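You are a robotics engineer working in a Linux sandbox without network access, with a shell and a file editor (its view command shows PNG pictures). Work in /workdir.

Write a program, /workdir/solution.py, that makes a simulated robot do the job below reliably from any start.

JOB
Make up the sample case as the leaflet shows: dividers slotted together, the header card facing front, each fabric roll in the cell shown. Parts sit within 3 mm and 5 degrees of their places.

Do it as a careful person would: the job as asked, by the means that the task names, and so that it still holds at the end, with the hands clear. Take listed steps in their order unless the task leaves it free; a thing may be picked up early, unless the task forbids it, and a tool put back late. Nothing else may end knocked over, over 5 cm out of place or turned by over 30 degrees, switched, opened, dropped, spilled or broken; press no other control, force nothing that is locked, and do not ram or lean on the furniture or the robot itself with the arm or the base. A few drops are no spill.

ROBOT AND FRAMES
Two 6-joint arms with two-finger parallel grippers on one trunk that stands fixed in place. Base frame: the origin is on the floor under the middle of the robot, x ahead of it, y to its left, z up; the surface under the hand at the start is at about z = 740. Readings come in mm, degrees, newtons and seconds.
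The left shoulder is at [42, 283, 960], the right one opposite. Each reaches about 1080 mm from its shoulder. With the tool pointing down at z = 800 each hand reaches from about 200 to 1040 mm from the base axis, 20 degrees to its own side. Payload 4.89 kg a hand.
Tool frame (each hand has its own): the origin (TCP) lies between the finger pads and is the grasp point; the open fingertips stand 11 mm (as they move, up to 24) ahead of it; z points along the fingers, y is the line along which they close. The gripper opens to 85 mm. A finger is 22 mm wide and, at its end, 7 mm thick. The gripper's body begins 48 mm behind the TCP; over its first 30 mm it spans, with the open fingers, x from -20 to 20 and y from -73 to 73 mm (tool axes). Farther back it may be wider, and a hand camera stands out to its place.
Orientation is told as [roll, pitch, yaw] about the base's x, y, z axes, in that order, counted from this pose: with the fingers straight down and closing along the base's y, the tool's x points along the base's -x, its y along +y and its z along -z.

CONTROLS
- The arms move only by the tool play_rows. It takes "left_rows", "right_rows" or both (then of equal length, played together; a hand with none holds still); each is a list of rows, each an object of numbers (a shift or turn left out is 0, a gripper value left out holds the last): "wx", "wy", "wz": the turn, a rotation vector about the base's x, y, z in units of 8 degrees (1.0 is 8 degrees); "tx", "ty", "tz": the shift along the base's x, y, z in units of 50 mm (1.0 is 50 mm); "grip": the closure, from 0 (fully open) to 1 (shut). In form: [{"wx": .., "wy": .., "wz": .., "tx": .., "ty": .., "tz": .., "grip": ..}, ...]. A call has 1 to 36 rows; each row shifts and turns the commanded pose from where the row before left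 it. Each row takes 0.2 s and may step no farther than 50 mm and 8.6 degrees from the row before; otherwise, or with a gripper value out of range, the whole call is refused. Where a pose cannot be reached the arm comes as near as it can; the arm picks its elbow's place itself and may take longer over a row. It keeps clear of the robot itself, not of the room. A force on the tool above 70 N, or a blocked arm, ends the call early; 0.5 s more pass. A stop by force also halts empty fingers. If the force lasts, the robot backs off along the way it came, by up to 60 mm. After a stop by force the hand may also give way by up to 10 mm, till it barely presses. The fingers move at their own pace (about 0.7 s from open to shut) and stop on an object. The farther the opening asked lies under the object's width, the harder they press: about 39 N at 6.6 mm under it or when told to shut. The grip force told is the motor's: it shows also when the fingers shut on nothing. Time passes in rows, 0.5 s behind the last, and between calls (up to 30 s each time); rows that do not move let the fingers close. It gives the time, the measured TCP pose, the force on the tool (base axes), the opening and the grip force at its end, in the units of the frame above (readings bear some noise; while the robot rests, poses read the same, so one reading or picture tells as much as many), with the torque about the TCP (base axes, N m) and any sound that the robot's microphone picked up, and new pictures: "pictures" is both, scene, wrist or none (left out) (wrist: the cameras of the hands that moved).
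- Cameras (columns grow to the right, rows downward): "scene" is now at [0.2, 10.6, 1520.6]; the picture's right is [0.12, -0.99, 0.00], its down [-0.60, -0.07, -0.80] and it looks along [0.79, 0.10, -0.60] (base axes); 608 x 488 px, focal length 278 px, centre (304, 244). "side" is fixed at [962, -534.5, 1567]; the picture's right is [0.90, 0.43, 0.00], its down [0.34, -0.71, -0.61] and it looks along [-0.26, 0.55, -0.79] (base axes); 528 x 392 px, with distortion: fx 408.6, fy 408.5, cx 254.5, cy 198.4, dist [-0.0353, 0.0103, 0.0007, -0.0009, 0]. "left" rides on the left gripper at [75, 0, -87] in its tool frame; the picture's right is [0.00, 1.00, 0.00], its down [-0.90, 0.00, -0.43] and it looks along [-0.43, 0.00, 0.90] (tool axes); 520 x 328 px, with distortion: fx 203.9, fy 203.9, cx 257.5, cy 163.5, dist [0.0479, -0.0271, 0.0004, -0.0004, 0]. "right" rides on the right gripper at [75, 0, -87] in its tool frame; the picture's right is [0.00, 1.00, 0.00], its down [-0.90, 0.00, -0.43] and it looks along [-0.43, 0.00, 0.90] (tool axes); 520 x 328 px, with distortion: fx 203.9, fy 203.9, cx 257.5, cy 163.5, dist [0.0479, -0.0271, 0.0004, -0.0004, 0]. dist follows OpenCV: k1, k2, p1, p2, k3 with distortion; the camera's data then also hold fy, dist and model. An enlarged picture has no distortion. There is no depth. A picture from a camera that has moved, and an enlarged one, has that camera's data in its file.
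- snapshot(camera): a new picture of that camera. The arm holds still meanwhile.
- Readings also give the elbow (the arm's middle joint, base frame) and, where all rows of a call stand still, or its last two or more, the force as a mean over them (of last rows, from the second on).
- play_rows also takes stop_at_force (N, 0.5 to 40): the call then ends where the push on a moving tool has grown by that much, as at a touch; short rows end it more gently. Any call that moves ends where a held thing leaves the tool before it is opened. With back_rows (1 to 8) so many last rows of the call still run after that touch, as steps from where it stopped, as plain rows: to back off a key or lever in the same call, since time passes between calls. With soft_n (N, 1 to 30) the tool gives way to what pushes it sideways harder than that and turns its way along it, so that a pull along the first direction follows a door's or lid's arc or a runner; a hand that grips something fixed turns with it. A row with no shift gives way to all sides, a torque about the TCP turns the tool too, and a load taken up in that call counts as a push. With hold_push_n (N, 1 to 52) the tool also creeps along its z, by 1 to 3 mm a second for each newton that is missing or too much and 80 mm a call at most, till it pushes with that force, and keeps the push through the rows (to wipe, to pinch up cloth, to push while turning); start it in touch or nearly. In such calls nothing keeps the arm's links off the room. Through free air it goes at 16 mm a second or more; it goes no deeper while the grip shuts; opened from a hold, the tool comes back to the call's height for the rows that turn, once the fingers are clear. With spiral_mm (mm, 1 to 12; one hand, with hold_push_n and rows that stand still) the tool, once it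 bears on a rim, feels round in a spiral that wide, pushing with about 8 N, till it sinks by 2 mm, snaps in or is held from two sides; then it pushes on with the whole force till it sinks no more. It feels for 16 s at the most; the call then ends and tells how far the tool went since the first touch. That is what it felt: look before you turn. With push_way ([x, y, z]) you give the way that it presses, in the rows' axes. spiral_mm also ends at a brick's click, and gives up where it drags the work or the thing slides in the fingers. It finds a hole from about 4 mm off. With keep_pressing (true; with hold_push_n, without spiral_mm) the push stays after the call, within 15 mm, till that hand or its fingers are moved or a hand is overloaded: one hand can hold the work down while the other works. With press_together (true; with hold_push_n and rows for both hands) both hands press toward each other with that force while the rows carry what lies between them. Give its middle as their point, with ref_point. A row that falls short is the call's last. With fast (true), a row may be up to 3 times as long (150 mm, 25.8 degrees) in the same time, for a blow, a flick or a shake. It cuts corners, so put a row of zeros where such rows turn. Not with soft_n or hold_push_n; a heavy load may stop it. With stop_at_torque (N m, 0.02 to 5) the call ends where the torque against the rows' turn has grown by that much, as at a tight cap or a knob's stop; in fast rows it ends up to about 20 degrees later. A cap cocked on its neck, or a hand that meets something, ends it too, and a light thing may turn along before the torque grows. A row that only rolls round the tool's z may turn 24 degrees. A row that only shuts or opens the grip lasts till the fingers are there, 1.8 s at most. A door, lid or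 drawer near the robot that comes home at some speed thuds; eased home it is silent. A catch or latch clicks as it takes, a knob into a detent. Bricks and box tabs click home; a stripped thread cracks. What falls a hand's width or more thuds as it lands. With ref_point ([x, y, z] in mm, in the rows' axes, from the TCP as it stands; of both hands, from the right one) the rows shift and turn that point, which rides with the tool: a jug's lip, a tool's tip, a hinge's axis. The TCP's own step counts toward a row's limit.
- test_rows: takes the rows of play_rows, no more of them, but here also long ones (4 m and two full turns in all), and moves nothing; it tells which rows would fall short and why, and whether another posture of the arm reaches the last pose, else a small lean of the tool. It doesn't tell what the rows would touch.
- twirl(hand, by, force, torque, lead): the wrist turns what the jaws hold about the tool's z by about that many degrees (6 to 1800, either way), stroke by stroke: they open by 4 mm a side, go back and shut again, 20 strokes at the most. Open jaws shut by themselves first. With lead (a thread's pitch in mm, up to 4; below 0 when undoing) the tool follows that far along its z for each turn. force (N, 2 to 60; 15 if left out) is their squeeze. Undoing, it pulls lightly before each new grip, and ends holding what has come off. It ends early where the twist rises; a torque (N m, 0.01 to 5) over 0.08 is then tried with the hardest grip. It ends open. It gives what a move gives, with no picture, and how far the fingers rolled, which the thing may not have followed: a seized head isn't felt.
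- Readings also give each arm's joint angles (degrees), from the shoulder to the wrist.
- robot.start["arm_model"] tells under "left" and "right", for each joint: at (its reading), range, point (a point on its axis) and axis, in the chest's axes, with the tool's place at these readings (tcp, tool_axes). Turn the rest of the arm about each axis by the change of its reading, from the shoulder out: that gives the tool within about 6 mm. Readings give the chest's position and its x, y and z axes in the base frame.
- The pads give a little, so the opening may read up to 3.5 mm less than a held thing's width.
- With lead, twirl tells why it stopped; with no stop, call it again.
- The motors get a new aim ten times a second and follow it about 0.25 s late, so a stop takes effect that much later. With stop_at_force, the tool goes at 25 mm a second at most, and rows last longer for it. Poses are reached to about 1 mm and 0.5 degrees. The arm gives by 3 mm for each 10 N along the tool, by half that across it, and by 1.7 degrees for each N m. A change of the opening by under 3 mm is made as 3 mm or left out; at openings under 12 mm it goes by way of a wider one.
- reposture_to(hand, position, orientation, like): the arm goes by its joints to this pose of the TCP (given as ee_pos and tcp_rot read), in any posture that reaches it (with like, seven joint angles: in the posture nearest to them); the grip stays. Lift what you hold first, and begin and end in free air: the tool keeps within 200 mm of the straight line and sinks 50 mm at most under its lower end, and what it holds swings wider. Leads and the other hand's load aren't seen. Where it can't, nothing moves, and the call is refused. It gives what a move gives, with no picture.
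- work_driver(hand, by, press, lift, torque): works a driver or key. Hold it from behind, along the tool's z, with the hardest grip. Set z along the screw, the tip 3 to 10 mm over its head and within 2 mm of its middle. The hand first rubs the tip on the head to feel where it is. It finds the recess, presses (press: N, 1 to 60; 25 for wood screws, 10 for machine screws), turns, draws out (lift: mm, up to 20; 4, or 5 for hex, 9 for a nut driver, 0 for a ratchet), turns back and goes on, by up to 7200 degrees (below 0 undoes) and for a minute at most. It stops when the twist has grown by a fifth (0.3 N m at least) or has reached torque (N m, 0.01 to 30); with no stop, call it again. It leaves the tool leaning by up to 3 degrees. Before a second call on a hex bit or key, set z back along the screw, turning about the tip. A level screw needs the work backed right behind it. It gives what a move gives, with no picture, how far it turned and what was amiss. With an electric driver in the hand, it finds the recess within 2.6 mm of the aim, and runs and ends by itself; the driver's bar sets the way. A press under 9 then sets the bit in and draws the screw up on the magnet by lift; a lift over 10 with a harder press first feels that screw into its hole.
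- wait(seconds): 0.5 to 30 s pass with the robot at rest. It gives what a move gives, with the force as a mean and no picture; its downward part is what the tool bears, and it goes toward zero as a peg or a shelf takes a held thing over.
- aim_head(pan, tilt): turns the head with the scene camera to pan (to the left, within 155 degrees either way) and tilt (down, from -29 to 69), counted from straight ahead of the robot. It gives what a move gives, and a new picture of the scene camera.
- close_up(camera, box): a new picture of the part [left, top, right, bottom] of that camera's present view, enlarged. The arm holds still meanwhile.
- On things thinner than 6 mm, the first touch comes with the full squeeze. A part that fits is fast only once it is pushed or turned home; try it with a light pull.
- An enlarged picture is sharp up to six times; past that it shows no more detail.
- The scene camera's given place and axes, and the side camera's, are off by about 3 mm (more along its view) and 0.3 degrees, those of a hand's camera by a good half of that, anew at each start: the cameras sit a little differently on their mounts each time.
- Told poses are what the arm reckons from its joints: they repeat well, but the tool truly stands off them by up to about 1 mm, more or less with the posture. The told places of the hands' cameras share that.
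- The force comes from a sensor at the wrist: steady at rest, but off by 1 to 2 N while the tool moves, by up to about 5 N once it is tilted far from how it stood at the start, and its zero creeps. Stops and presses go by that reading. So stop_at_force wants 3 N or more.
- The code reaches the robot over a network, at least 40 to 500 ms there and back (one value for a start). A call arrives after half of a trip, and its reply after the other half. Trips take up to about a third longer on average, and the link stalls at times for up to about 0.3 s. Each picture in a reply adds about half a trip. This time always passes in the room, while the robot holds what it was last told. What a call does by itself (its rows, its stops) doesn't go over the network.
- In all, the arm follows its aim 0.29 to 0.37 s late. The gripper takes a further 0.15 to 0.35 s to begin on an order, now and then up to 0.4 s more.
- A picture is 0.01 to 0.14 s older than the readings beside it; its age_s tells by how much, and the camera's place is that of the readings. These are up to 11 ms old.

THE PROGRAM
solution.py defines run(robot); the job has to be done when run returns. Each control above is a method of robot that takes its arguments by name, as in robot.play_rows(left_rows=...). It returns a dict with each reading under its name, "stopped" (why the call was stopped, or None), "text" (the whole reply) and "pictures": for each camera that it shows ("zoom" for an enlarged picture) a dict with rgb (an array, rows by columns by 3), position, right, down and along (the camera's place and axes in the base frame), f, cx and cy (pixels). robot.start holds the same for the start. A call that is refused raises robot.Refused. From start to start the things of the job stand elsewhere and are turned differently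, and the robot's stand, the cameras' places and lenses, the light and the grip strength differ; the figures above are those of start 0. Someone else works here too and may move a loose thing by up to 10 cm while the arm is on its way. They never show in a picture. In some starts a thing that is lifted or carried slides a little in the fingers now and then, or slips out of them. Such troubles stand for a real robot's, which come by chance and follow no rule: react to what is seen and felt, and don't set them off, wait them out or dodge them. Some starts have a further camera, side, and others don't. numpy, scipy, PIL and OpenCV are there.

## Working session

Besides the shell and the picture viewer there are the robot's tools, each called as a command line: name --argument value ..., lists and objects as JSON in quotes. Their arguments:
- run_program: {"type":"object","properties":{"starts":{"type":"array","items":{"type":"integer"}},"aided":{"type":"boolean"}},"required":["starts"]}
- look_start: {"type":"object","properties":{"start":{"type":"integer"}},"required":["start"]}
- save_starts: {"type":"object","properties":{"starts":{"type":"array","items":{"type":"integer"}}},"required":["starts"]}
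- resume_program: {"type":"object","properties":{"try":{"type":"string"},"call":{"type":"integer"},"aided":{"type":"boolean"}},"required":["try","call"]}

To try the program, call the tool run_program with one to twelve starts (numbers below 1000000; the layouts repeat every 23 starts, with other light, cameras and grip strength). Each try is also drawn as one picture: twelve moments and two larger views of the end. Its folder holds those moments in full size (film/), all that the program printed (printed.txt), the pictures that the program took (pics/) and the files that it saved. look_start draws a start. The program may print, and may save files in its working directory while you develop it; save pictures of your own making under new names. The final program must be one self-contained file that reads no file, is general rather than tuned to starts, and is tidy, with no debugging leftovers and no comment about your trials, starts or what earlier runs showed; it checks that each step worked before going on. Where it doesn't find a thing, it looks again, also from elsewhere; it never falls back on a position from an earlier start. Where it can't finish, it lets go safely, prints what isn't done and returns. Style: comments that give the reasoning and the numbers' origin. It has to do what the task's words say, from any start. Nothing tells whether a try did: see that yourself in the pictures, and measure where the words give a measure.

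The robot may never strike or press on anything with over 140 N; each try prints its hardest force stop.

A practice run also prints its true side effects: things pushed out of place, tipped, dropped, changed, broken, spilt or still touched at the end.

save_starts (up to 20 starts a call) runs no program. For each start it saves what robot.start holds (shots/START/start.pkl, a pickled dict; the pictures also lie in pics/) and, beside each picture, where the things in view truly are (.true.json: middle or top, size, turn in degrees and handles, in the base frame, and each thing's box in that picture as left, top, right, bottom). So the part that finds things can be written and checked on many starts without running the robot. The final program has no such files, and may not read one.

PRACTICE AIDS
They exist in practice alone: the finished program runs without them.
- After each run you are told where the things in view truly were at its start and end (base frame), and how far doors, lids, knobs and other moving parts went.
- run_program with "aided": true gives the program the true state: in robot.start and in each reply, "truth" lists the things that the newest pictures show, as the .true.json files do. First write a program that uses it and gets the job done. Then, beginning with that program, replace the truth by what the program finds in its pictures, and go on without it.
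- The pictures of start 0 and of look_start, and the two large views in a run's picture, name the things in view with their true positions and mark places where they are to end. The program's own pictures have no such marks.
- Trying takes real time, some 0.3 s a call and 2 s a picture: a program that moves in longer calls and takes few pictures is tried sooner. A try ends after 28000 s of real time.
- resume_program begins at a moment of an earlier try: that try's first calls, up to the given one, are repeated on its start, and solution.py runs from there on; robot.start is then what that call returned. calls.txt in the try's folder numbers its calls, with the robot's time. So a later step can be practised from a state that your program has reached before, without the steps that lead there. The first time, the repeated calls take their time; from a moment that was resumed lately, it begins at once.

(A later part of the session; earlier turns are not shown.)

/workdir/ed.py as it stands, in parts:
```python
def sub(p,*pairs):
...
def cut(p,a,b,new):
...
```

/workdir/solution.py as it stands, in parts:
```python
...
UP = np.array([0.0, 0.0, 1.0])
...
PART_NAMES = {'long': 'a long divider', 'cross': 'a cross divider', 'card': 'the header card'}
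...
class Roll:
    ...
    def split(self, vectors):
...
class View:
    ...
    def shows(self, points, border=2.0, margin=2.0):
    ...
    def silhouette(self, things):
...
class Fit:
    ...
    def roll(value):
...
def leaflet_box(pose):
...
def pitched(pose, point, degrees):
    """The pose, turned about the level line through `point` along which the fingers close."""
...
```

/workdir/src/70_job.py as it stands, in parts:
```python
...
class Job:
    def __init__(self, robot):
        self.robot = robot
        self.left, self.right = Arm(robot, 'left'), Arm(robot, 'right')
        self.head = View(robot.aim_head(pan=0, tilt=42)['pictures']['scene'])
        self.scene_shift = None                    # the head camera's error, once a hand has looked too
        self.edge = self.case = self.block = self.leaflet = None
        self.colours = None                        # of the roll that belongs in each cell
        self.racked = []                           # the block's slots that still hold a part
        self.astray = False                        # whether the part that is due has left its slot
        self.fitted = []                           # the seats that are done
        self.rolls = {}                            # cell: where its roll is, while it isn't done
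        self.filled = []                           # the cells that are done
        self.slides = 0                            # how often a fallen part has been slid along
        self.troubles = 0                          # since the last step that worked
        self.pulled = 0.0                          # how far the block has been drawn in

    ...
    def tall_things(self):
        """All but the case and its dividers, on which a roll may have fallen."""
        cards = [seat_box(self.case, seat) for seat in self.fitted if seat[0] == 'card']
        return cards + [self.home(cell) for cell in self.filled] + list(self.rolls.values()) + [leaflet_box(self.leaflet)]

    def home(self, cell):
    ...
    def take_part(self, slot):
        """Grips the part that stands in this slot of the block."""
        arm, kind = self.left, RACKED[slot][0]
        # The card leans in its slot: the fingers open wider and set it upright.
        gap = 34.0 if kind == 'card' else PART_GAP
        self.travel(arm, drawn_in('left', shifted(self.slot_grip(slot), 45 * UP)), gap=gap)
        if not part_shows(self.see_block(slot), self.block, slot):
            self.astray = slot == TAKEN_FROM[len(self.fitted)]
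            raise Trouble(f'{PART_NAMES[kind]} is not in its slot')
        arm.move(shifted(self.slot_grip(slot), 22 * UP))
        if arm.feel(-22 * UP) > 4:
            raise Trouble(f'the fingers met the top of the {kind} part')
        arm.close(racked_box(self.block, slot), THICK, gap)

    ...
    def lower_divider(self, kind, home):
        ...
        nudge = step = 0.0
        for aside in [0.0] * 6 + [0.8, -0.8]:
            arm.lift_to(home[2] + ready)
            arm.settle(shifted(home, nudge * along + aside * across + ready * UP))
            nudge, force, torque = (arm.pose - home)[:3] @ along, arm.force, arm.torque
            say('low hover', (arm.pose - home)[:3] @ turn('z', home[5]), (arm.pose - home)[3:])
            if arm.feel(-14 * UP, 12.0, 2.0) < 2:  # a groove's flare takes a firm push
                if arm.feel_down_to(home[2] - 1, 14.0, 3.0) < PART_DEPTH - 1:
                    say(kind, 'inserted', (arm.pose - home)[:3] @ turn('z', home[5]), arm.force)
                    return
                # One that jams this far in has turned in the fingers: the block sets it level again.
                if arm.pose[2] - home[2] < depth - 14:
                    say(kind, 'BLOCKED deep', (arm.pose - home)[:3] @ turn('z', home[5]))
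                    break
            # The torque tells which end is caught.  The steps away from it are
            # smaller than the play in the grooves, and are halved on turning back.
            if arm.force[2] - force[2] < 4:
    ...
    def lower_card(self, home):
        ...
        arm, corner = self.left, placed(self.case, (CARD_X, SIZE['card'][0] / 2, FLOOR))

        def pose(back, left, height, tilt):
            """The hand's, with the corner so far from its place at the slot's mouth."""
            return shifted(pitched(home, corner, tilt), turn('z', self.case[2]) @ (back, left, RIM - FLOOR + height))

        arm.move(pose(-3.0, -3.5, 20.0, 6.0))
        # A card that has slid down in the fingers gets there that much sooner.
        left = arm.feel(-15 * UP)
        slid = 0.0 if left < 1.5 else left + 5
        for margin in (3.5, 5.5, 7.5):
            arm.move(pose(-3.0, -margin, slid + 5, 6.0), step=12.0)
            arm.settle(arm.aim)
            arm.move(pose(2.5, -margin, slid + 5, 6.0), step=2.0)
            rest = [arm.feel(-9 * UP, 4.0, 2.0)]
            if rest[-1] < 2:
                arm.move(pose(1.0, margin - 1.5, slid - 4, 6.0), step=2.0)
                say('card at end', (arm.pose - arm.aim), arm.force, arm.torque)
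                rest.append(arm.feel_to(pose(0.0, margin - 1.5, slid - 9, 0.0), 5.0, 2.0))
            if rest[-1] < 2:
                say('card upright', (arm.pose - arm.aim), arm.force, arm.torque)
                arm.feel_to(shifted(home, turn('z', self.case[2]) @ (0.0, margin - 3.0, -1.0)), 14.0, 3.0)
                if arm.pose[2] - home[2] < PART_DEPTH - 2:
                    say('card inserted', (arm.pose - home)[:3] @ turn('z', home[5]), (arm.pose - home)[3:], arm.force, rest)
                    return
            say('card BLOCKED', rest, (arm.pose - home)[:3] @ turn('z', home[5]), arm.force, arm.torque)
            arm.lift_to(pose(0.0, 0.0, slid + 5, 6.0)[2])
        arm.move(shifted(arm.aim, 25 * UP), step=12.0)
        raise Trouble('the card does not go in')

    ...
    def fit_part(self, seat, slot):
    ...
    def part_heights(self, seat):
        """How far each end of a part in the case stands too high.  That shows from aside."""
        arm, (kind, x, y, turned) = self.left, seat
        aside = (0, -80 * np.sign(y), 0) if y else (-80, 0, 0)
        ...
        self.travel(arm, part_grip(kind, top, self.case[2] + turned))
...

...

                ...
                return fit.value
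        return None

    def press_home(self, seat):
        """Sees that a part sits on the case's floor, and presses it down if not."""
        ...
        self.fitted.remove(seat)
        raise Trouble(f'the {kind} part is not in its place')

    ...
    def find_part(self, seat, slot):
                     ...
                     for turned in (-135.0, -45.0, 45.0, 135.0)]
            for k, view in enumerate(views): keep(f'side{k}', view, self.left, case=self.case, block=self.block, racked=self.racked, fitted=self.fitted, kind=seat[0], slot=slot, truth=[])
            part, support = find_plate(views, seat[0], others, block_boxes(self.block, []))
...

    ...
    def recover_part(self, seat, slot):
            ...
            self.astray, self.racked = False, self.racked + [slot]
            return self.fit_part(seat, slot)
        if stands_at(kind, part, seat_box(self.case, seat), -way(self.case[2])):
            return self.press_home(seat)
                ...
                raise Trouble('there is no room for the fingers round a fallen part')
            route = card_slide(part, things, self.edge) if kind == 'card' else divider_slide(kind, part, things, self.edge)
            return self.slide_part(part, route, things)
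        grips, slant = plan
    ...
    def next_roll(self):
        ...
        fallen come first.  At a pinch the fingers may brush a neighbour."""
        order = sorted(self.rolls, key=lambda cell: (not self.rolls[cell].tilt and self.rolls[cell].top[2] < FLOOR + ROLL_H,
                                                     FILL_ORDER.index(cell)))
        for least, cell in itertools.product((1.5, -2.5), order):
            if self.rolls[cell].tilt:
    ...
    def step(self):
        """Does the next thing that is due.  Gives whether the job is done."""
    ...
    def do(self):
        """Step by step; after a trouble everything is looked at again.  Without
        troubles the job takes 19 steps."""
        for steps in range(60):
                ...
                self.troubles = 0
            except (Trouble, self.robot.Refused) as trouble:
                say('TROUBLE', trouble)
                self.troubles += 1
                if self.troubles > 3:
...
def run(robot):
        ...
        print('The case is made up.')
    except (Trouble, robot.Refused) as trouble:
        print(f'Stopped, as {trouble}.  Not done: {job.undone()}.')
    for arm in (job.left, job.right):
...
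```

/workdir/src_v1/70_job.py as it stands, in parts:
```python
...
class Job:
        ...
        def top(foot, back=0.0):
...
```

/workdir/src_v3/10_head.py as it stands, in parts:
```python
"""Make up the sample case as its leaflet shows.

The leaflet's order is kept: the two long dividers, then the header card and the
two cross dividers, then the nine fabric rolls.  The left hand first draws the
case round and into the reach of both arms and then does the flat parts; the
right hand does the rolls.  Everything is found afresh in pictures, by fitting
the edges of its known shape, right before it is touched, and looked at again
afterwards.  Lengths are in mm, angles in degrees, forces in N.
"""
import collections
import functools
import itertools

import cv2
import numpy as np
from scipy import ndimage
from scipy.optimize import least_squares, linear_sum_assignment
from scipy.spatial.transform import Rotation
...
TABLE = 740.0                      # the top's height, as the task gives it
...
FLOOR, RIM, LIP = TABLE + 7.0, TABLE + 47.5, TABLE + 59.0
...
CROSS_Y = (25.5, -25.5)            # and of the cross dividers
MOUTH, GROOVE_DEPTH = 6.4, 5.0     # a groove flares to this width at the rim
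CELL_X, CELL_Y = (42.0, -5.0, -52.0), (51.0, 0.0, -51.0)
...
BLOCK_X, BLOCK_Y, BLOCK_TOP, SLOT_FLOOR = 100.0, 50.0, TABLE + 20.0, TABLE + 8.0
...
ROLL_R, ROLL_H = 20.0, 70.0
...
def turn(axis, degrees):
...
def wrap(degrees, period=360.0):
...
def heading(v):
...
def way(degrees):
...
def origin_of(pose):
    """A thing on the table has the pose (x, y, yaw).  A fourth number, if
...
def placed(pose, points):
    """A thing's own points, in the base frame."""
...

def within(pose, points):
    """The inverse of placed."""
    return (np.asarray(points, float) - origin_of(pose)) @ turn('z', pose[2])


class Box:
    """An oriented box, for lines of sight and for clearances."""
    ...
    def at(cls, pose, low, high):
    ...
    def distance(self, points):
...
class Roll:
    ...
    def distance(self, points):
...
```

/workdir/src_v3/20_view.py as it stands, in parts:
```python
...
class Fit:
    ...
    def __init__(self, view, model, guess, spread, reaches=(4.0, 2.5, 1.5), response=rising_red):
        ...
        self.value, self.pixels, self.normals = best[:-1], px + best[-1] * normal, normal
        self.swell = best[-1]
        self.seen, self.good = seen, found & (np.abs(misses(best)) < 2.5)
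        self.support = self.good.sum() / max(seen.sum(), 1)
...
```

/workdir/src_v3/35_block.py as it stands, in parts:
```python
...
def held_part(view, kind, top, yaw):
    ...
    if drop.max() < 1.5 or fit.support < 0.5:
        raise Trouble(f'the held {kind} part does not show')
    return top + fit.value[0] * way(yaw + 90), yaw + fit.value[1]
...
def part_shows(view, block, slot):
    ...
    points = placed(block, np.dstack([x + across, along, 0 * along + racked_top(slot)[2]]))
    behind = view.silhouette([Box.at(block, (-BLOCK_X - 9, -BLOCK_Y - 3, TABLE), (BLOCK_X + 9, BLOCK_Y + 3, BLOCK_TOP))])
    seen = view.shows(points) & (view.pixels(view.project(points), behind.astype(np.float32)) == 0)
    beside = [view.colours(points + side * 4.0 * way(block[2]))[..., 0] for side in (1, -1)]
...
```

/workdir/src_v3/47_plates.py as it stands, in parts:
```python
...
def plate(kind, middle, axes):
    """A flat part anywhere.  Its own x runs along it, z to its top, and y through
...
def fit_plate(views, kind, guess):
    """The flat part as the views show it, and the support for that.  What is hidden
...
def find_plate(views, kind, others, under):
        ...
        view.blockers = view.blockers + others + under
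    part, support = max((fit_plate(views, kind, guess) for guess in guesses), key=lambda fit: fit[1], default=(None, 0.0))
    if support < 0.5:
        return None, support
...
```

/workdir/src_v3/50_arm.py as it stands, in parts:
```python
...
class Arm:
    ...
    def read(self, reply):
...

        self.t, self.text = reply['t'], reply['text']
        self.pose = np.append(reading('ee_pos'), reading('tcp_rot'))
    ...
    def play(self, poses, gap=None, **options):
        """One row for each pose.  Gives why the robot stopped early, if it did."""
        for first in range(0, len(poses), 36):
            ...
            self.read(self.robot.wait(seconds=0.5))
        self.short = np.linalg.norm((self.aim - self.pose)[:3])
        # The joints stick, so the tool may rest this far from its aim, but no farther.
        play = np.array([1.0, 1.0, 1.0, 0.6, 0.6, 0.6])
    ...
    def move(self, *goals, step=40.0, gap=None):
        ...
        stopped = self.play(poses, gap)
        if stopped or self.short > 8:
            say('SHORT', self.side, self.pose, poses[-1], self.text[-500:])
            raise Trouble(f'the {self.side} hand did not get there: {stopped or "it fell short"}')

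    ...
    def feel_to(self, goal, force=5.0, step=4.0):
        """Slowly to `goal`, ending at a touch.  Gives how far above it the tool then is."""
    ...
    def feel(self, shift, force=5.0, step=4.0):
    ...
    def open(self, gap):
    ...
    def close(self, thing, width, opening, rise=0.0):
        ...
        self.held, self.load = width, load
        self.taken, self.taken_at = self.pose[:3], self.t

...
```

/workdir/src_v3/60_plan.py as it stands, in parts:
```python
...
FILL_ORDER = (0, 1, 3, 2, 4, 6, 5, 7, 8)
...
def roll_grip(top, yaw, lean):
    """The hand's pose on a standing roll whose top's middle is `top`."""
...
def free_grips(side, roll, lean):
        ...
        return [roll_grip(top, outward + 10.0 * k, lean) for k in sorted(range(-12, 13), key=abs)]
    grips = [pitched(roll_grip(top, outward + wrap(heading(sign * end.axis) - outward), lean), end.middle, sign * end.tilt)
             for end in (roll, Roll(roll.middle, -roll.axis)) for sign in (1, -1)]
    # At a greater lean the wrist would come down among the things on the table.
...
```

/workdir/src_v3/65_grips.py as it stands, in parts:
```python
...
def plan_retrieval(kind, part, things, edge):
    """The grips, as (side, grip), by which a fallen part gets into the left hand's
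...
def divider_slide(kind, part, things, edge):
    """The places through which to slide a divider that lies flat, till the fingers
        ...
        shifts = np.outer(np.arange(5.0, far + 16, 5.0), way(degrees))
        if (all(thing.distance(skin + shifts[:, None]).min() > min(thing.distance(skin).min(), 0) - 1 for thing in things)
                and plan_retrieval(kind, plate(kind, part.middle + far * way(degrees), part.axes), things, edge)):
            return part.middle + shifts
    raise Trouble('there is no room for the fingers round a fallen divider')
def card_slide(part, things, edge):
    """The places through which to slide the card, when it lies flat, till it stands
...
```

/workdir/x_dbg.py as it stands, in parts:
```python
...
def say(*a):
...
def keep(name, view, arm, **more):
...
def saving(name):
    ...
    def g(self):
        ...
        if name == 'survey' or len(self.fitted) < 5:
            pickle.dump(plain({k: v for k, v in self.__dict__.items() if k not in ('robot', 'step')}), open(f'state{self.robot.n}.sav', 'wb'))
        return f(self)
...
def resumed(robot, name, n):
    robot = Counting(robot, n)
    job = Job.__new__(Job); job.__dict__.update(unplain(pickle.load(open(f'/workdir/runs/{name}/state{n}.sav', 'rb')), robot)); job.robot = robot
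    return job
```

```bash
cd /workdir; cat src/40_rolls.py src/45_leaflet.py
```

```text
# ---------------------------------------------------------------- the rolls

def disc(radius, step):
    ticks = np.arange(-radius, radius + step / 2, step)
    xy = np.stack(np.meshgrid(ticks, ticks), -1).reshape(-1, 2)
    return xy[np.linalg.norm(xy, axis=1) <= radius]


def arc(z, degrees, radius=ROLL_R):
    """A level arc round the z axis; its inward side is the middle."""
    a = np.radians(np.asarray(degrees, float))
    out = np.stack([np.cos(a), np.sin(a), 0 * a], -1)
    return Edges(radius * out + z * UP, np.cross(UP, out), -out)


def colour_step(profiles):
    """How fast the colour changes along each profile, whichever way."""
    change = np.gradient(profiles, axis=1) / (profiles.mean((1, 2), keepdims=True) + 30)
    return np.linalg.norm(change - 0.5 * change.mean(-1, keepdims=True), axis=-1)


def edge_ways(image, seen):
    """The cosine and sine of twice the angle across the edge at each pixel, fading
    where there is none.  So an edge counts the same whichever side is brighter."""
    image = cv2.GaussianBlur(np.log(image + 20), (0, 0), 1.0)
    image = image - 0.4 * image.mean(-1, keepdims=True)
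    gx, gy = (cv2.Sobel(image, cv2.CV_32F, *d) / 8 for d in ((1, 0), (0, 1)))
    level = (gx * gx + gy * gy).sum(-1) + 0.02 ** 2
    return (gx * gx - gy * gy).sum(-1) / level * seen, 2 * (gx * gy).sum(-1) / level * seen


def ring_score(image, seen, radius):
    """How clearly a circle of this radius (in pixels) shows round each pixel."""
    ring = arc(0.0, np.arange(0.0, 360.0, 3.0), radius).points[:, :2]
    angle = 2 * np.arctan2(ring[:, 1], ring[:, 0])
    return sum(correlate(ways, stamp(ring, wave(angle) / len(ring)))
               for ways, wave in zip(edge_ways(image, seen), (np.cos, np.sin)))


def spot_rolls(view, middle, half, foot=TABLE):
    """Rolls near `middle` that may stand at the height `foot`, as a circle of their
    size shows where their tops would be; each with how clearly it shows."""
    plan = Plan(middle, half + ROLL_R + 6, 1.25)
    score = ring_score(*plan.draw(view, foot + ROLL_H), ROLL_R / plan.step)
    score[np.abs(plan.xy - middle[:2]).max(-1) > half] = -1
    return [(Roll.standing(plan.xy[i, j], foot), float(score[i, j])) for i, j in plan.peaks(score, 24, 24.0)]


def roll_colour(view, roll):
    """A standing roll's colour, as bright as its top, or black if that is hidden.  The
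    light drives a yellow or pink top toward white, so the tint is taken from the
    shaded side, where that shows."""
    top = roll.top + disc(ROLL_R - 5, 2.5) @ np.eye(3)[:2]
    if view.shows(top).mean() < 0.4:
        return np.zeros(3)
    colour, toward = np.median(view.colours(top[view.shows(top)]), 0), unit(view.eye - roll.top)
    side = np.vstack([arc(-depth, heading(toward) + np.arange(-45, 46, 5)).points for depth in (5, 8, 11)])
    side = roll.top + side[view.shows(roll.top + side)]
    if toward[2] < 0.9 and len(side) > 20:
        shaded = np.median(view.colours(side), 0) + 1
        colour = shaded * colour.sum() / shaded.sum()
    return view.balanced(colour)


def looks_like(view, roll, colour):
    """Whether a standing roll may have this colour.  From straight above only its top
    shows, whose tint is off by up to 0.3 even if the camera cuts no channel off at white."""
    seen = roll_colour(view, roll)
    white = np.maximum(view.balanced(254.0), seen)
    weakest = np.argmin(seen / white)
    return seen.any() and tint_distance(np.minimum(colour * seen[weakest] / colour[weakest], white), seen) < 0.35


def roll_edges(roll, eye, top_shows):
    """The edges of a roll that show from `eye`: the two sides, and the near halves
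    of the band's edges and of both ends' rims, or all of the top's."""
    aside = roll.split(eye - roll.top)[1]
    half = np.degrees(np.arccos(ROLL_R / max(np.linalg.norm(aside), ROLL_R + 1)))
    near = np.linspace(-0.8, 0.8, 13) * half
    e = arc(-0.5, np.arange(0.0, 360.0, 10.0) if top_shows else near)     # the ends are rounded by 0.5 mm
    for depth, radius in ((BAND[0], BAND_R), (BAND[1], BAND_R), (ROLL_H - 0.5, ROLL_R)):
        e += arc(-depth, near, radius)
    for side in (1, -1):
        out = way(side * half)
        e += Edges.line((ROLL_R + 0.3) * out - 3 * UP, (ROLL_R + 0.3) * out - (ROLL_H - 3) * UP, -out)
    return e.moved(roll.top, np.column_stack([unit(aside), np.cross(roll.axis, unit(aside)), roll.axis]))


def fit_roll(view, guess, height=0.5, tilt=0.1, reaches=(4.0, 2.5, 1.5, 1.0)):
    """The roll as the picture shows it, and the support for that.  `height` and
    `tilt` are how far the guess may be wrong in these."""
    toward = unit(view.eye - guess.top)
    axis = guess.axis * np.sign(guess.axis @ toward)
    across = np.linalg.svd(axis[None])[2][1:]

    def roll(value):
        return Roll(guess.middle + value[:3], unit(axis + np.radians(value[3:]) @ across))

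    fit = Fit(view, lambda value: roll_edges(roll(value), view.eye, axis @ toward > 0.12), np.zeros(5),
              (8.0, 8.0, height, tilt, tilt), reaches, response=colour_step)
    return roll(fit.value), fit.good.sum() / max(fit.seen.sum(), 30)


def pattern_score(view, maps, middles, axis):
    """How well a roll with this axis matches the picture at each of `middles`: its
    fabric on the side and the end that face the camera, a paler band round its
    waist, and no such fabric just past its outline."""
    toward = unit(view.eye - middles[0])
    axis = axis * np.sign(axis @ toward)
    near = unit(toward - axis * (toward @ axis) + 1e-6)
    across = np.cross(axis, near)
    lengthwise = np.cross(across, toward)
    girth = arc(0.0, (-55, -28, 0, 28, 55)).points[:, :2] @ (near, across)
    rings = np.vstack([girth + s * axis for s in (-4, 4, -14, 14, -28, 22, 30)])      # the first two on the band
    end = ROLL_H / 2 * axis + arc(0.0, np.arange(0, 360, 20), 14.0).points[:, :2] @ (near, across)
    extent = ROLL_H / 2 * abs(axis @ lengthwise) + ROLL_R * abs(near @ lengthwise) + 5
    past = [s * axis + side * (ROLL_R + 5) * across for s in (-28, -14, 14, 28) for side in (1, -1)]
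    past += [side * extent * lengthwise + s * across for s in (-8, 8) for side in (1, -1)]
    values = view.pixels(view.project(middles[:, None] + np.vstack([rings, end, past])), maps)
    light = np.digitize(np.append(np.tile(girth[:, 2] / ROLL_R, 5), [axis[2]] * len(end)), (0.3, 0.75))
    fabric = values[:, 10 + np.arange(len(light)), light].mean(1)
    paler = np.clip((values[:, :10, 3] - values[:, 10:20, 3]) / 0.35, 0, 1).mean(1)
    return fabric * (1 + paler) - 0.5 * values[:, -len(past):, :3].max(-1).mean(1)


def find_fallen_roll(view, colour, middle, half, case):
    """Like fit_roll, for the roll with this colour that lies, leans or stands anyhow
    within `half` of `middle`.  Patches of its colour outside the view's blockers
    give lines of sight, along which it is tried at every tilt."""
    image = view.balanced(cv2.GaussianBlur(view.rgb, (0, 0), float(1.5 / view.mm_per_pixel(middle))))
    # How like the fabric each pixel is in the light that a side, a slope and a top get; and how pale it is.
    maps = [np.exp(-(tint_distance(image, light * colour) / 0.17) ** 2
                   - (np.log(image.sum(-1) / (light * colour.sum()) + 0.01) / 0.35) ** 2)
            for light in (0.52, 0.76, 1.0)]
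    maps = np.dstack(maps + [np.log(image.min(-1) + 12)]).astype(np.float32)
    plan = Plan(middle, half, 4.0)
    ground = plan.at(TABLE + 50)
    free = view.pixels(view.project(ground), maps * ~view.silhouette(view.blockers)[..., None])
    fabric, paper = (ndimage.gaussian_filter(1.0 * m * view.shows(ground), 3.5)
                     for m in (free[..., 2], free[..., 3] > np.log(165)))
    axes = [turn('z', yaw) @ turn('y', tilt) @ UP for tilt, step in ((0, 360), (25, 45), (48, 30), (70, 20), (90, 20))
            for yaw in range(0, 180 if tilt == 90 else 360, step)]
    guesses = []
    for i, j in plan.peaks(fabric * np.sqrt(paper + 0.02), 6, 50.0):
        toward = unit(view.eye - ground[i, j])
        line = ground[i, j] + np.outer(np.array([-25.0, 0.0, 30.0]) / toward[2], toward)
        middles = (line[:, None] + disc(30.0, 5.0) @ np.linalg.svd(toward[None])[2][1:]).reshape(-1, 3)
        for axis in axes:
            score = pattern_score(view, maps, middles, axis)
            guesses.append((score.max(), Roll(middles[score.argmax()], axis)))
    view.blockers = view.blockers + case_boxes(case)
    fits = [(*fit_roll(view, roll, 25.0, 20.0, (8.0, 6.0, 4.0, 2.5, 1.5, 1.0)), score)
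            for score, roll in sorted(guesses, key=lambda guess: -guess[0])[:8]]
    # Of a roll that has landed upright, above all in a cell, little but the top may show.
    upright = spot_rolls(view, case, CASE_Y, FLOOR) + spot_rolls(view, middle, half)
    fits += [(*fit_roll(view, roll), 1.0) for roll, score in upright
             if score > 0.6 and looks_like(view, roll, colour)]
    say('fallen', [(np.round(f[0].middle), round(f[1], 2), round(f[2], 2)) for f in fits[:2] + fits[8:]])
    return max(fits, key=lambda fit: fit[1] + 0.5 * fit[2])[:2]


# ---------------------------------------------------------------- the leaflet and the table

def on_sheet(right, up):
    """Points of the leaflet, from the middle of its foot, in its own frame."""
    right, up = np.broadcast_arrays(np.asarray(right, float), np.asarray(up, float))
    return np.stack([up * np.sin(np.radians(SHEET_LEAN)), -right,
                     TABLE + 2 + up * np.cos(np.radians(SHEET_LEAN))], -1)


def leaflet_box(pose):
    return Box((0, -SHEET[0] / 2, 0), (20, SHEET[0] / 2, SHEET[1]), (pose[0], pose[1], TABLE),
               turn('z', pose[2]) @ turn('y', SHEET_LEAN))


def find_leaflet(view, middle, half):
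    """The leaflet's pose, from the three by three discs of its plan, and how
    clearly they show."""
    discs = on_sheet(*DISCS.T)
    radius = DISC_R / view.mm_per_pixel(np.append(middle[:2], discs[4, 2]))
    rings = np.max([ring_score(view.rgb, 1.0, radius * k) for k in (0.88, 1.0, 1.12)], 0)
    plan = Plan(middle, half, 3.0)
    ground = plan.at(0.0)
    best = (-1.0, None)
    for yaw in np.arange(-32.0, 33.0, 4.0):
        offsets = placed((0, 0, yaw), discs - discs[4] * (1, 1, 0))
        score = np.mean([view.pixels(view.project(ground + offset), rings) for offset in offsets], 0)
        i, j = np.unravel_index(np.argmax(score), score.shape)
        if score[i, j] > best[0]:
            best = float(score[i, j]), np.append(plan.xy[i, j] - placed((0, 0, yaw), discs[4])[:2], yaw)
    return best[1], best[0]


def disc_colours(view, pose):
    """The colour of each of the plan's discs, or None where it is hidden."""
    colours = []
    for middle in DISCS:
        points = placed(pose, on_sheet(*(middle + disc(DISC_R - 4, 2.0)).T))
        seen = view.shows(points, margin=4.0)
        colours.append(view.balanced(np.median(view.colours(points[seen]), 0)) if seen.mean() > 0.25 else None)
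    return colours


def find_table_edge(view):
    """The x of the table's front edge at its farthest from the robot.  The edge
    is where the grey mat gives way to a wooden rim, in a straight line."""
    plan = Plan((600.0, 0.0), 300.0, 2.0)
    image, seen = plan.draw(view, TABLE)
    warmth = np.log(image[..., 0] + 10) - np.log(image[..., 2] + 10)
    step = np.clip(np.roll(warmth, 2, 1) - np.roll(warmth, -2, 1), -0.3, 0.3) * seen
    rows, columns = np.indices(step.shape)
    lines = [(step[rows, np.clip(columns + np.round(k * (rows - len(rows) / 2)).astype(int), 2, len(rows) - 3)]
              .mean(0), k) for k in np.arange(-0.1, 0.101, 0.005)]
    profile, k = max(lines, key=lambda line: line[0].max())
    return float(plan.xy[0, np.argmax(profile), 0] + 300 * abs(k))
```

```bash
cd /workdir; cat > /tmp/e.py <<'E'
from ed import *
sub('20_view.py',"        self.swell = best[-1]\n","")
sub('50_arm.py',"self.t, self.text = reply['t'], reply['text']","self.t, self.text = reply['t'], reply['text']  # dbg",
"self.taken, self.taken_at = self.pose[:3], self.t","self.taken, self.taken_at = self.pose[:3], self.t  # dbg",
'''"""One row for each pose.  Gives why the robot stopped early, if it did."""''','''"""One row for each pose.  Gives why the hand did not get to the last, if it didn't."""''',
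"        self.short = np.linalg.norm((self.aim - self.pose)[:3])\n","        short = np.linalg.norm((self.aim - self.pose)[:3]) > 8\n",
"        return None\n\n    def move","        return 'it fell short' if short else None\n\n    def move",
"        if stopped or self.short > 8:","        if stopped:",
"""{stopped or "it fell short"}""","{stopped}")
sub('35_block.py',"f'the held {kind} part does not show'","f'{PART_NAMES[kind]} does not show in the hand'")
sub('70_job.py',"            return self.fit_part(seat, slot)\n","            return self.step()\n",
"for k, view in enumerate(views): keep(f'side{k}', view, self.left, case=self.case, block=self.block, racked=self.racked, fitted=self.fitted, kind=seat[0], slot=slot, truth=[])","for k, view in enumerate(views): keep(f'side{k}', view, self.left, case=self.case, block=self.block, racked=self.racked, fitted=self.fitted, kind=seat[0], slot=slot, truth=[])  # dbg",
"f'the fingers met the top of the {kind} part'","f'the fingers met the top of {PART_NAMES[kind]}'",
"f'the {kind} part is not in its place'","f'{PART_NAMES[kind]} is not in its place'",
'''            rest = [arm.feel(-9 * UP, 4.0, 2.0)]
            if rest[-1] < 2:
''','''            free = arm.feel(-9 * UP, 4.0, 2.0) < 2
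            if free:
''','''                rest.append(arm.feel_to(pose(0.0, margin - 1.5, slid - 9, 0.0), 5.0, 2.0))
            if rest[-1] < 2:
''','''                free = arm.feel_to(pose(0.0, margin - 1.5, slid - 9, 0.0), 5.0, 2.0) < 2
            if free:
''',", arm.force, rest)",", arm.force)","say('card BLOCKED', rest, ","say('card BLOCKED', slid, ",
'''        left = arm.feel(-15 * UP)
        slid = 0.0 if left < 1.5 else left + 5
''','''        early = arm.feel(-15 * UP)
        slid = 0.0 if early < 1.5 else early + 5
''',
"troubles the job takes 19 steps.","troubles the job takes about 20 steps.",
"except (Trouble, self.robot.Refused) as trouble:","except self.setbacks as trouble:",
"    except (Trouble, robot.Refused) as trouble:\n        print(f'Stopped","    except job.setbacks as trouble:\n        print(f'Stopped",
"        except (Trouble, robot.Refused) as trouble:\n            print(f'The {arm","        except job.setbacks as trouble:\n            print(f'The {arm",
'''        self.robot = robot
        self.left, self.right''','''        self.robot = robot
        # A fit of a thing that does not show at all has no data, and ends in one of the last two.
        self.setbacks = (Trouble, robot.Refused, ValueError, IndexError)
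        self.left, self.right''',
"                say('TROUBLE', trouble)\n","                say('TROUBLE', trouble, '' if isinstance(trouble, Trouble) else __import__('traceback').format_exc())\n")
E
PYTHONPATH=. python3 /tmp/e.py
sed -i "s/if k not in ('robot', 'step')/if k not in ('robot', 'step', 'setbacks')/; s/; job.robot = robot$/; job.robot = robot; job.setbacks = (Trouble, robot.Refused, ValueError, IndexError)/" x_dbg.py
cat > final.py <<'E'
import ast,glob
text=''.join(open(f).read() for f in sorted(glob.glob('/workdir/src/[0-9]*.py')))
lines=text.split('\n'); drop=set()
for n in ast.walk(ast.parse(text)):
    if isinstance(n,ast.Expr) and isinstance(n.value,ast.Call) and getattr(n.value.func,'id','') in('say','keep','summary'):
        drop|=set(range(n.lineno-1,n.end_lineno))
out='\n'.join(l for i,l in enumerate(lines) if i not in drop and not l.endswith('# dbg'))
ast.parse(out); open('/workdir/solution.py','w').write(out)
print(len(out.split('\n')),'lines')
for i,l in enumerate(out.split('\n'),1):
    if len(l)>120: print(i,len(l),l.strip()[:90])
import re,collections
names=collections.Counter(re.findall(r'[A-Za-z_]\w*',re.sub(r'#.*','',out)))
t=ast.parse(out)
defs={n.name for n in ast.walk(t) if isinstance(n,(ast.FunctionDef,ast.ClassDef))}|{n.id for n in ast.walk(t) if isinstance(n,ast.Name) and isinstance(n.ctx,ast.Store)}|{n.attr for n in ast.walk(t) if isinstance(n,ast.Attribute) and isinstance(n.ctx,ast.Store)}
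loads={n.id for n in ast.walk(t) if isinstance(n,ast.Name) and isinstance(n.ctx,ast.Load)}|{n.attr for n in ast.walk(t) if isinstance(n,ast.Attribute) and isinstance(n.ctx,ast.Load)}
print('unused',sorted(defs-loads))
for f in ast.walk(t):
    if isinstance(f,ast.FunctionDef):
        st={n.id for n in ast.walk(f) if isinstance(n,ast.Name) and isinstance(n.ctx,ast.Store)}|{a.arg for a in f.args.args}
        ld={n.id for n in ast.walk(f) if isinstance(n,ast.Name) and isinstance(n.ctx,ast.Load)}
        if st-ld-{'_','self'}: print(f.name,st-ld-{'_','self'})
E
python3 final.py
```

```text
2344 lines
598 121 behind = view.silhouette([Box.at(block, (-BLOCK_X - 9, -BLOCK_Y - 3, TABLE), (BLOCK_X + 9,
956 122 part, support = max((fit_plate(views, kind, guess) for guess in guesses), key=lambda fit: 
1270 123 grips = [pitched(roll_grip(top, outward + wrap(heading(sign * end.axis) - outward), lean),
1497 122 if (all(thing.distance(skin + shifts[:, None]).min() > min(thing.distance(skin).min(), 0) 
1581 122 return cards + [self.home(cell) for cell in self.filled] + list(self.rolls.values()) + [le
2122 123 route = card_slide(part, things, self.edge) if kind == 'card' else divider_slide(kind, par
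2267 124 order = sorted(self.rolls, key=lambda cell: (not self.rolls[cell].tilt and self.rolls[cell
unused ['GROOVE_DEPTH', '_', '__add__', '__getitem__', '__init__', '__len__', 'run', 'within']
```

```bash
cd /workdir; cat > /tmp/e.py <<'E'
from ed import *
sub('10_head.py',"MOUTH, GROOVE_DEPTH = 6.4, 5.0     # a groove flares to this width at the rim","MOUTH = 6.4                        # a groove flares to this width at the rim",
'''def within(pose, points):
    """The inverse of placed."""
    return (np.asarray(points, float) - origin_of(pose)) @ turn('z', pose[2])


''','')
cut('10_head.py','"""Make up','import collections','''"""Make up the sample case as its leaflet shows.

The leaflet's order is kept: the two long dividers, then the header card and the
two cross dividers, then the nine fabric rolls.  The left hand first draws the
case round and into the reach of both arms and then does the flat parts; the
right hand does the rolls.  Everything is found afresh in pictures, by fitting
the edges of its known shape, right before it is touched, and looked at again
afterwards.  After any setback the whole table is surveyed anew, and what has
been moved or has fallen is taken up from where it is.

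Lengths are in mm, angles in degrees, forces in N.  A fit's `support` is the
share of its edges that show where they should: over 0.8 for a thing in plain
view, and under a half by chance.  The limits lie between, the lower the more
of the thing is shaded or hidden.  A touch is 5 N, safely over the 1 to 2 N by
which the wrist's sensor errs in motion; parts are pushed home with 12 to 20 N.
"""
''')
sub('35_block.py',"""    behind = view.silhouette([Box.at(block, (-BLOCK_X - 9, -BLOCK_Y - 3, TABLE), (BLOCK_X + 9, BLOCK_Y + 3, BLOCK_TOP))])
""","""    x_end, y_end = BLOCK_X + 9, BLOCK_Y + 3
    behind = view.silhouette([Box.at(block, (-x_end, -y_end, TABLE), (x_end, y_end, BLOCK_TOP))])
""")
sub('47_plates.py',"""    part, support = max((fit_plate(views, kind, guess) for guess in guesses), key=lambda fit: fit[1], default=(None, 0.0))
""","""    fits = [fit_plate(views, kind, guess) for guess in guesses]
    part, support = max(fits, key=lambda fit: fit[1], default=(None, 0.0))
""")
sub('60_plan.py',"""    grips = [pitched(roll_grip(top, outward + wrap(heading(sign * end.axis) - outward), lean), end.middle, sign * end.tilt)
""","""    grips = [pitched(roll_grip(top, outward + wrap(heading(sign * end.axis) - outward), lean),
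                     end.middle, sign * end.tilt)
""")
sub('65_grips.py',"""        if (all(thing.distance(skin + shifts[:, None]).min() > min(thing.distance(skin).min(), 0) - 1 for thing in things)
                and plan_retrieval(kind, plate(kind, part.middle + far * way(degrees), part.axes), things, edge)):
""","""        free = all(thing.distance(skin + shifts[:, None]).min() > min(thing.distance(skin).min(), 0) - 1
                   for thing in things)
        if free and plan_retrieval(kind, plate(kind, part.middle + far * way(degrees), part.axes), things, edge):
""")
sub('70_job.py',"""        return cards + [self.home(cell) for cell in self.filled] + list(self.rolls.values()) + [leaflet_box(self.leaflet)]
""","""        rolls = [self.home(cell) for cell in self.filled] + list(self.rolls.values())
        return cards + rolls + [leaflet_box(self.leaflet)]
""","""            route = card_slide(part, things, self.edge) if kind == 'card' else divider_slide(kind, part, things, self.edge)
""","""            route = (card_slide(part, things, self.edge) if kind == 'card' else
                     divider_slide(kind, part, things, self.edge))
""","""        order = sorted(self.rolls, key=lambda cell: (not self.rolls[cell].tilt and self.rolls[cell].top[2] < FLOOR + ROLL_H,
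                                                     FILL_ORDER.index(cell)))
""","""        standing = [cell for cell, roll in self.rolls.items() if not roll.tilt and roll.top[2] < FLOOR + ROLL_H]
        order = sorted(self.rolls, key=lambda cell: (cell in standing, FILL_ORDER.index(cell)))
""")
E
PYTHONPATH=. python3 /tmp/e.py
cat >> x_dbg.py <<'E'
def within(pose, points): return (np.asarray(points, float) - origin_of(pose)) @ turn('z', pose[2])
E
python3 final.py; grep -nE "say|keep|summary|dbg" solution.py; ./build.sh x_dbg.py x_check.py
```

```text
2352 lines
unused ['_', '__add__', '__getitem__', '__init__', '__len__', 'run']
76:    return v / np.maximum(np.linalg.norm(v, axis=-1, keepdims=True), 1e-9)
193:    return np.linalg.norm(ratios - ratios.mean(-1, keepdims=True), axis=-1)
294:        g /= np.sqrt((g ** 2).sum(-1, keepdims=True) + 0.05 ** 2)
374:    return np.gradient(red, axis=1) / (red.max(1, keepdims=True) + 20)
625:    change = np.gradient(profiles, axis=1) / (profiles.mean((1, 2), keepdims=True) + 30)
626:    return np.linalg.norm(change - 0.5 * change.mean(-1, keepdims=True), axis=-1)
633:    image = image - 0.4 * image.mean(-1, keepdims=True)
1351:    reach, the cheapest first, each as (wall, poses of the case).  It has to keep off
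2018:        # The card's slot keeps it level, and one of its edges may be lost against the leaflet.
```

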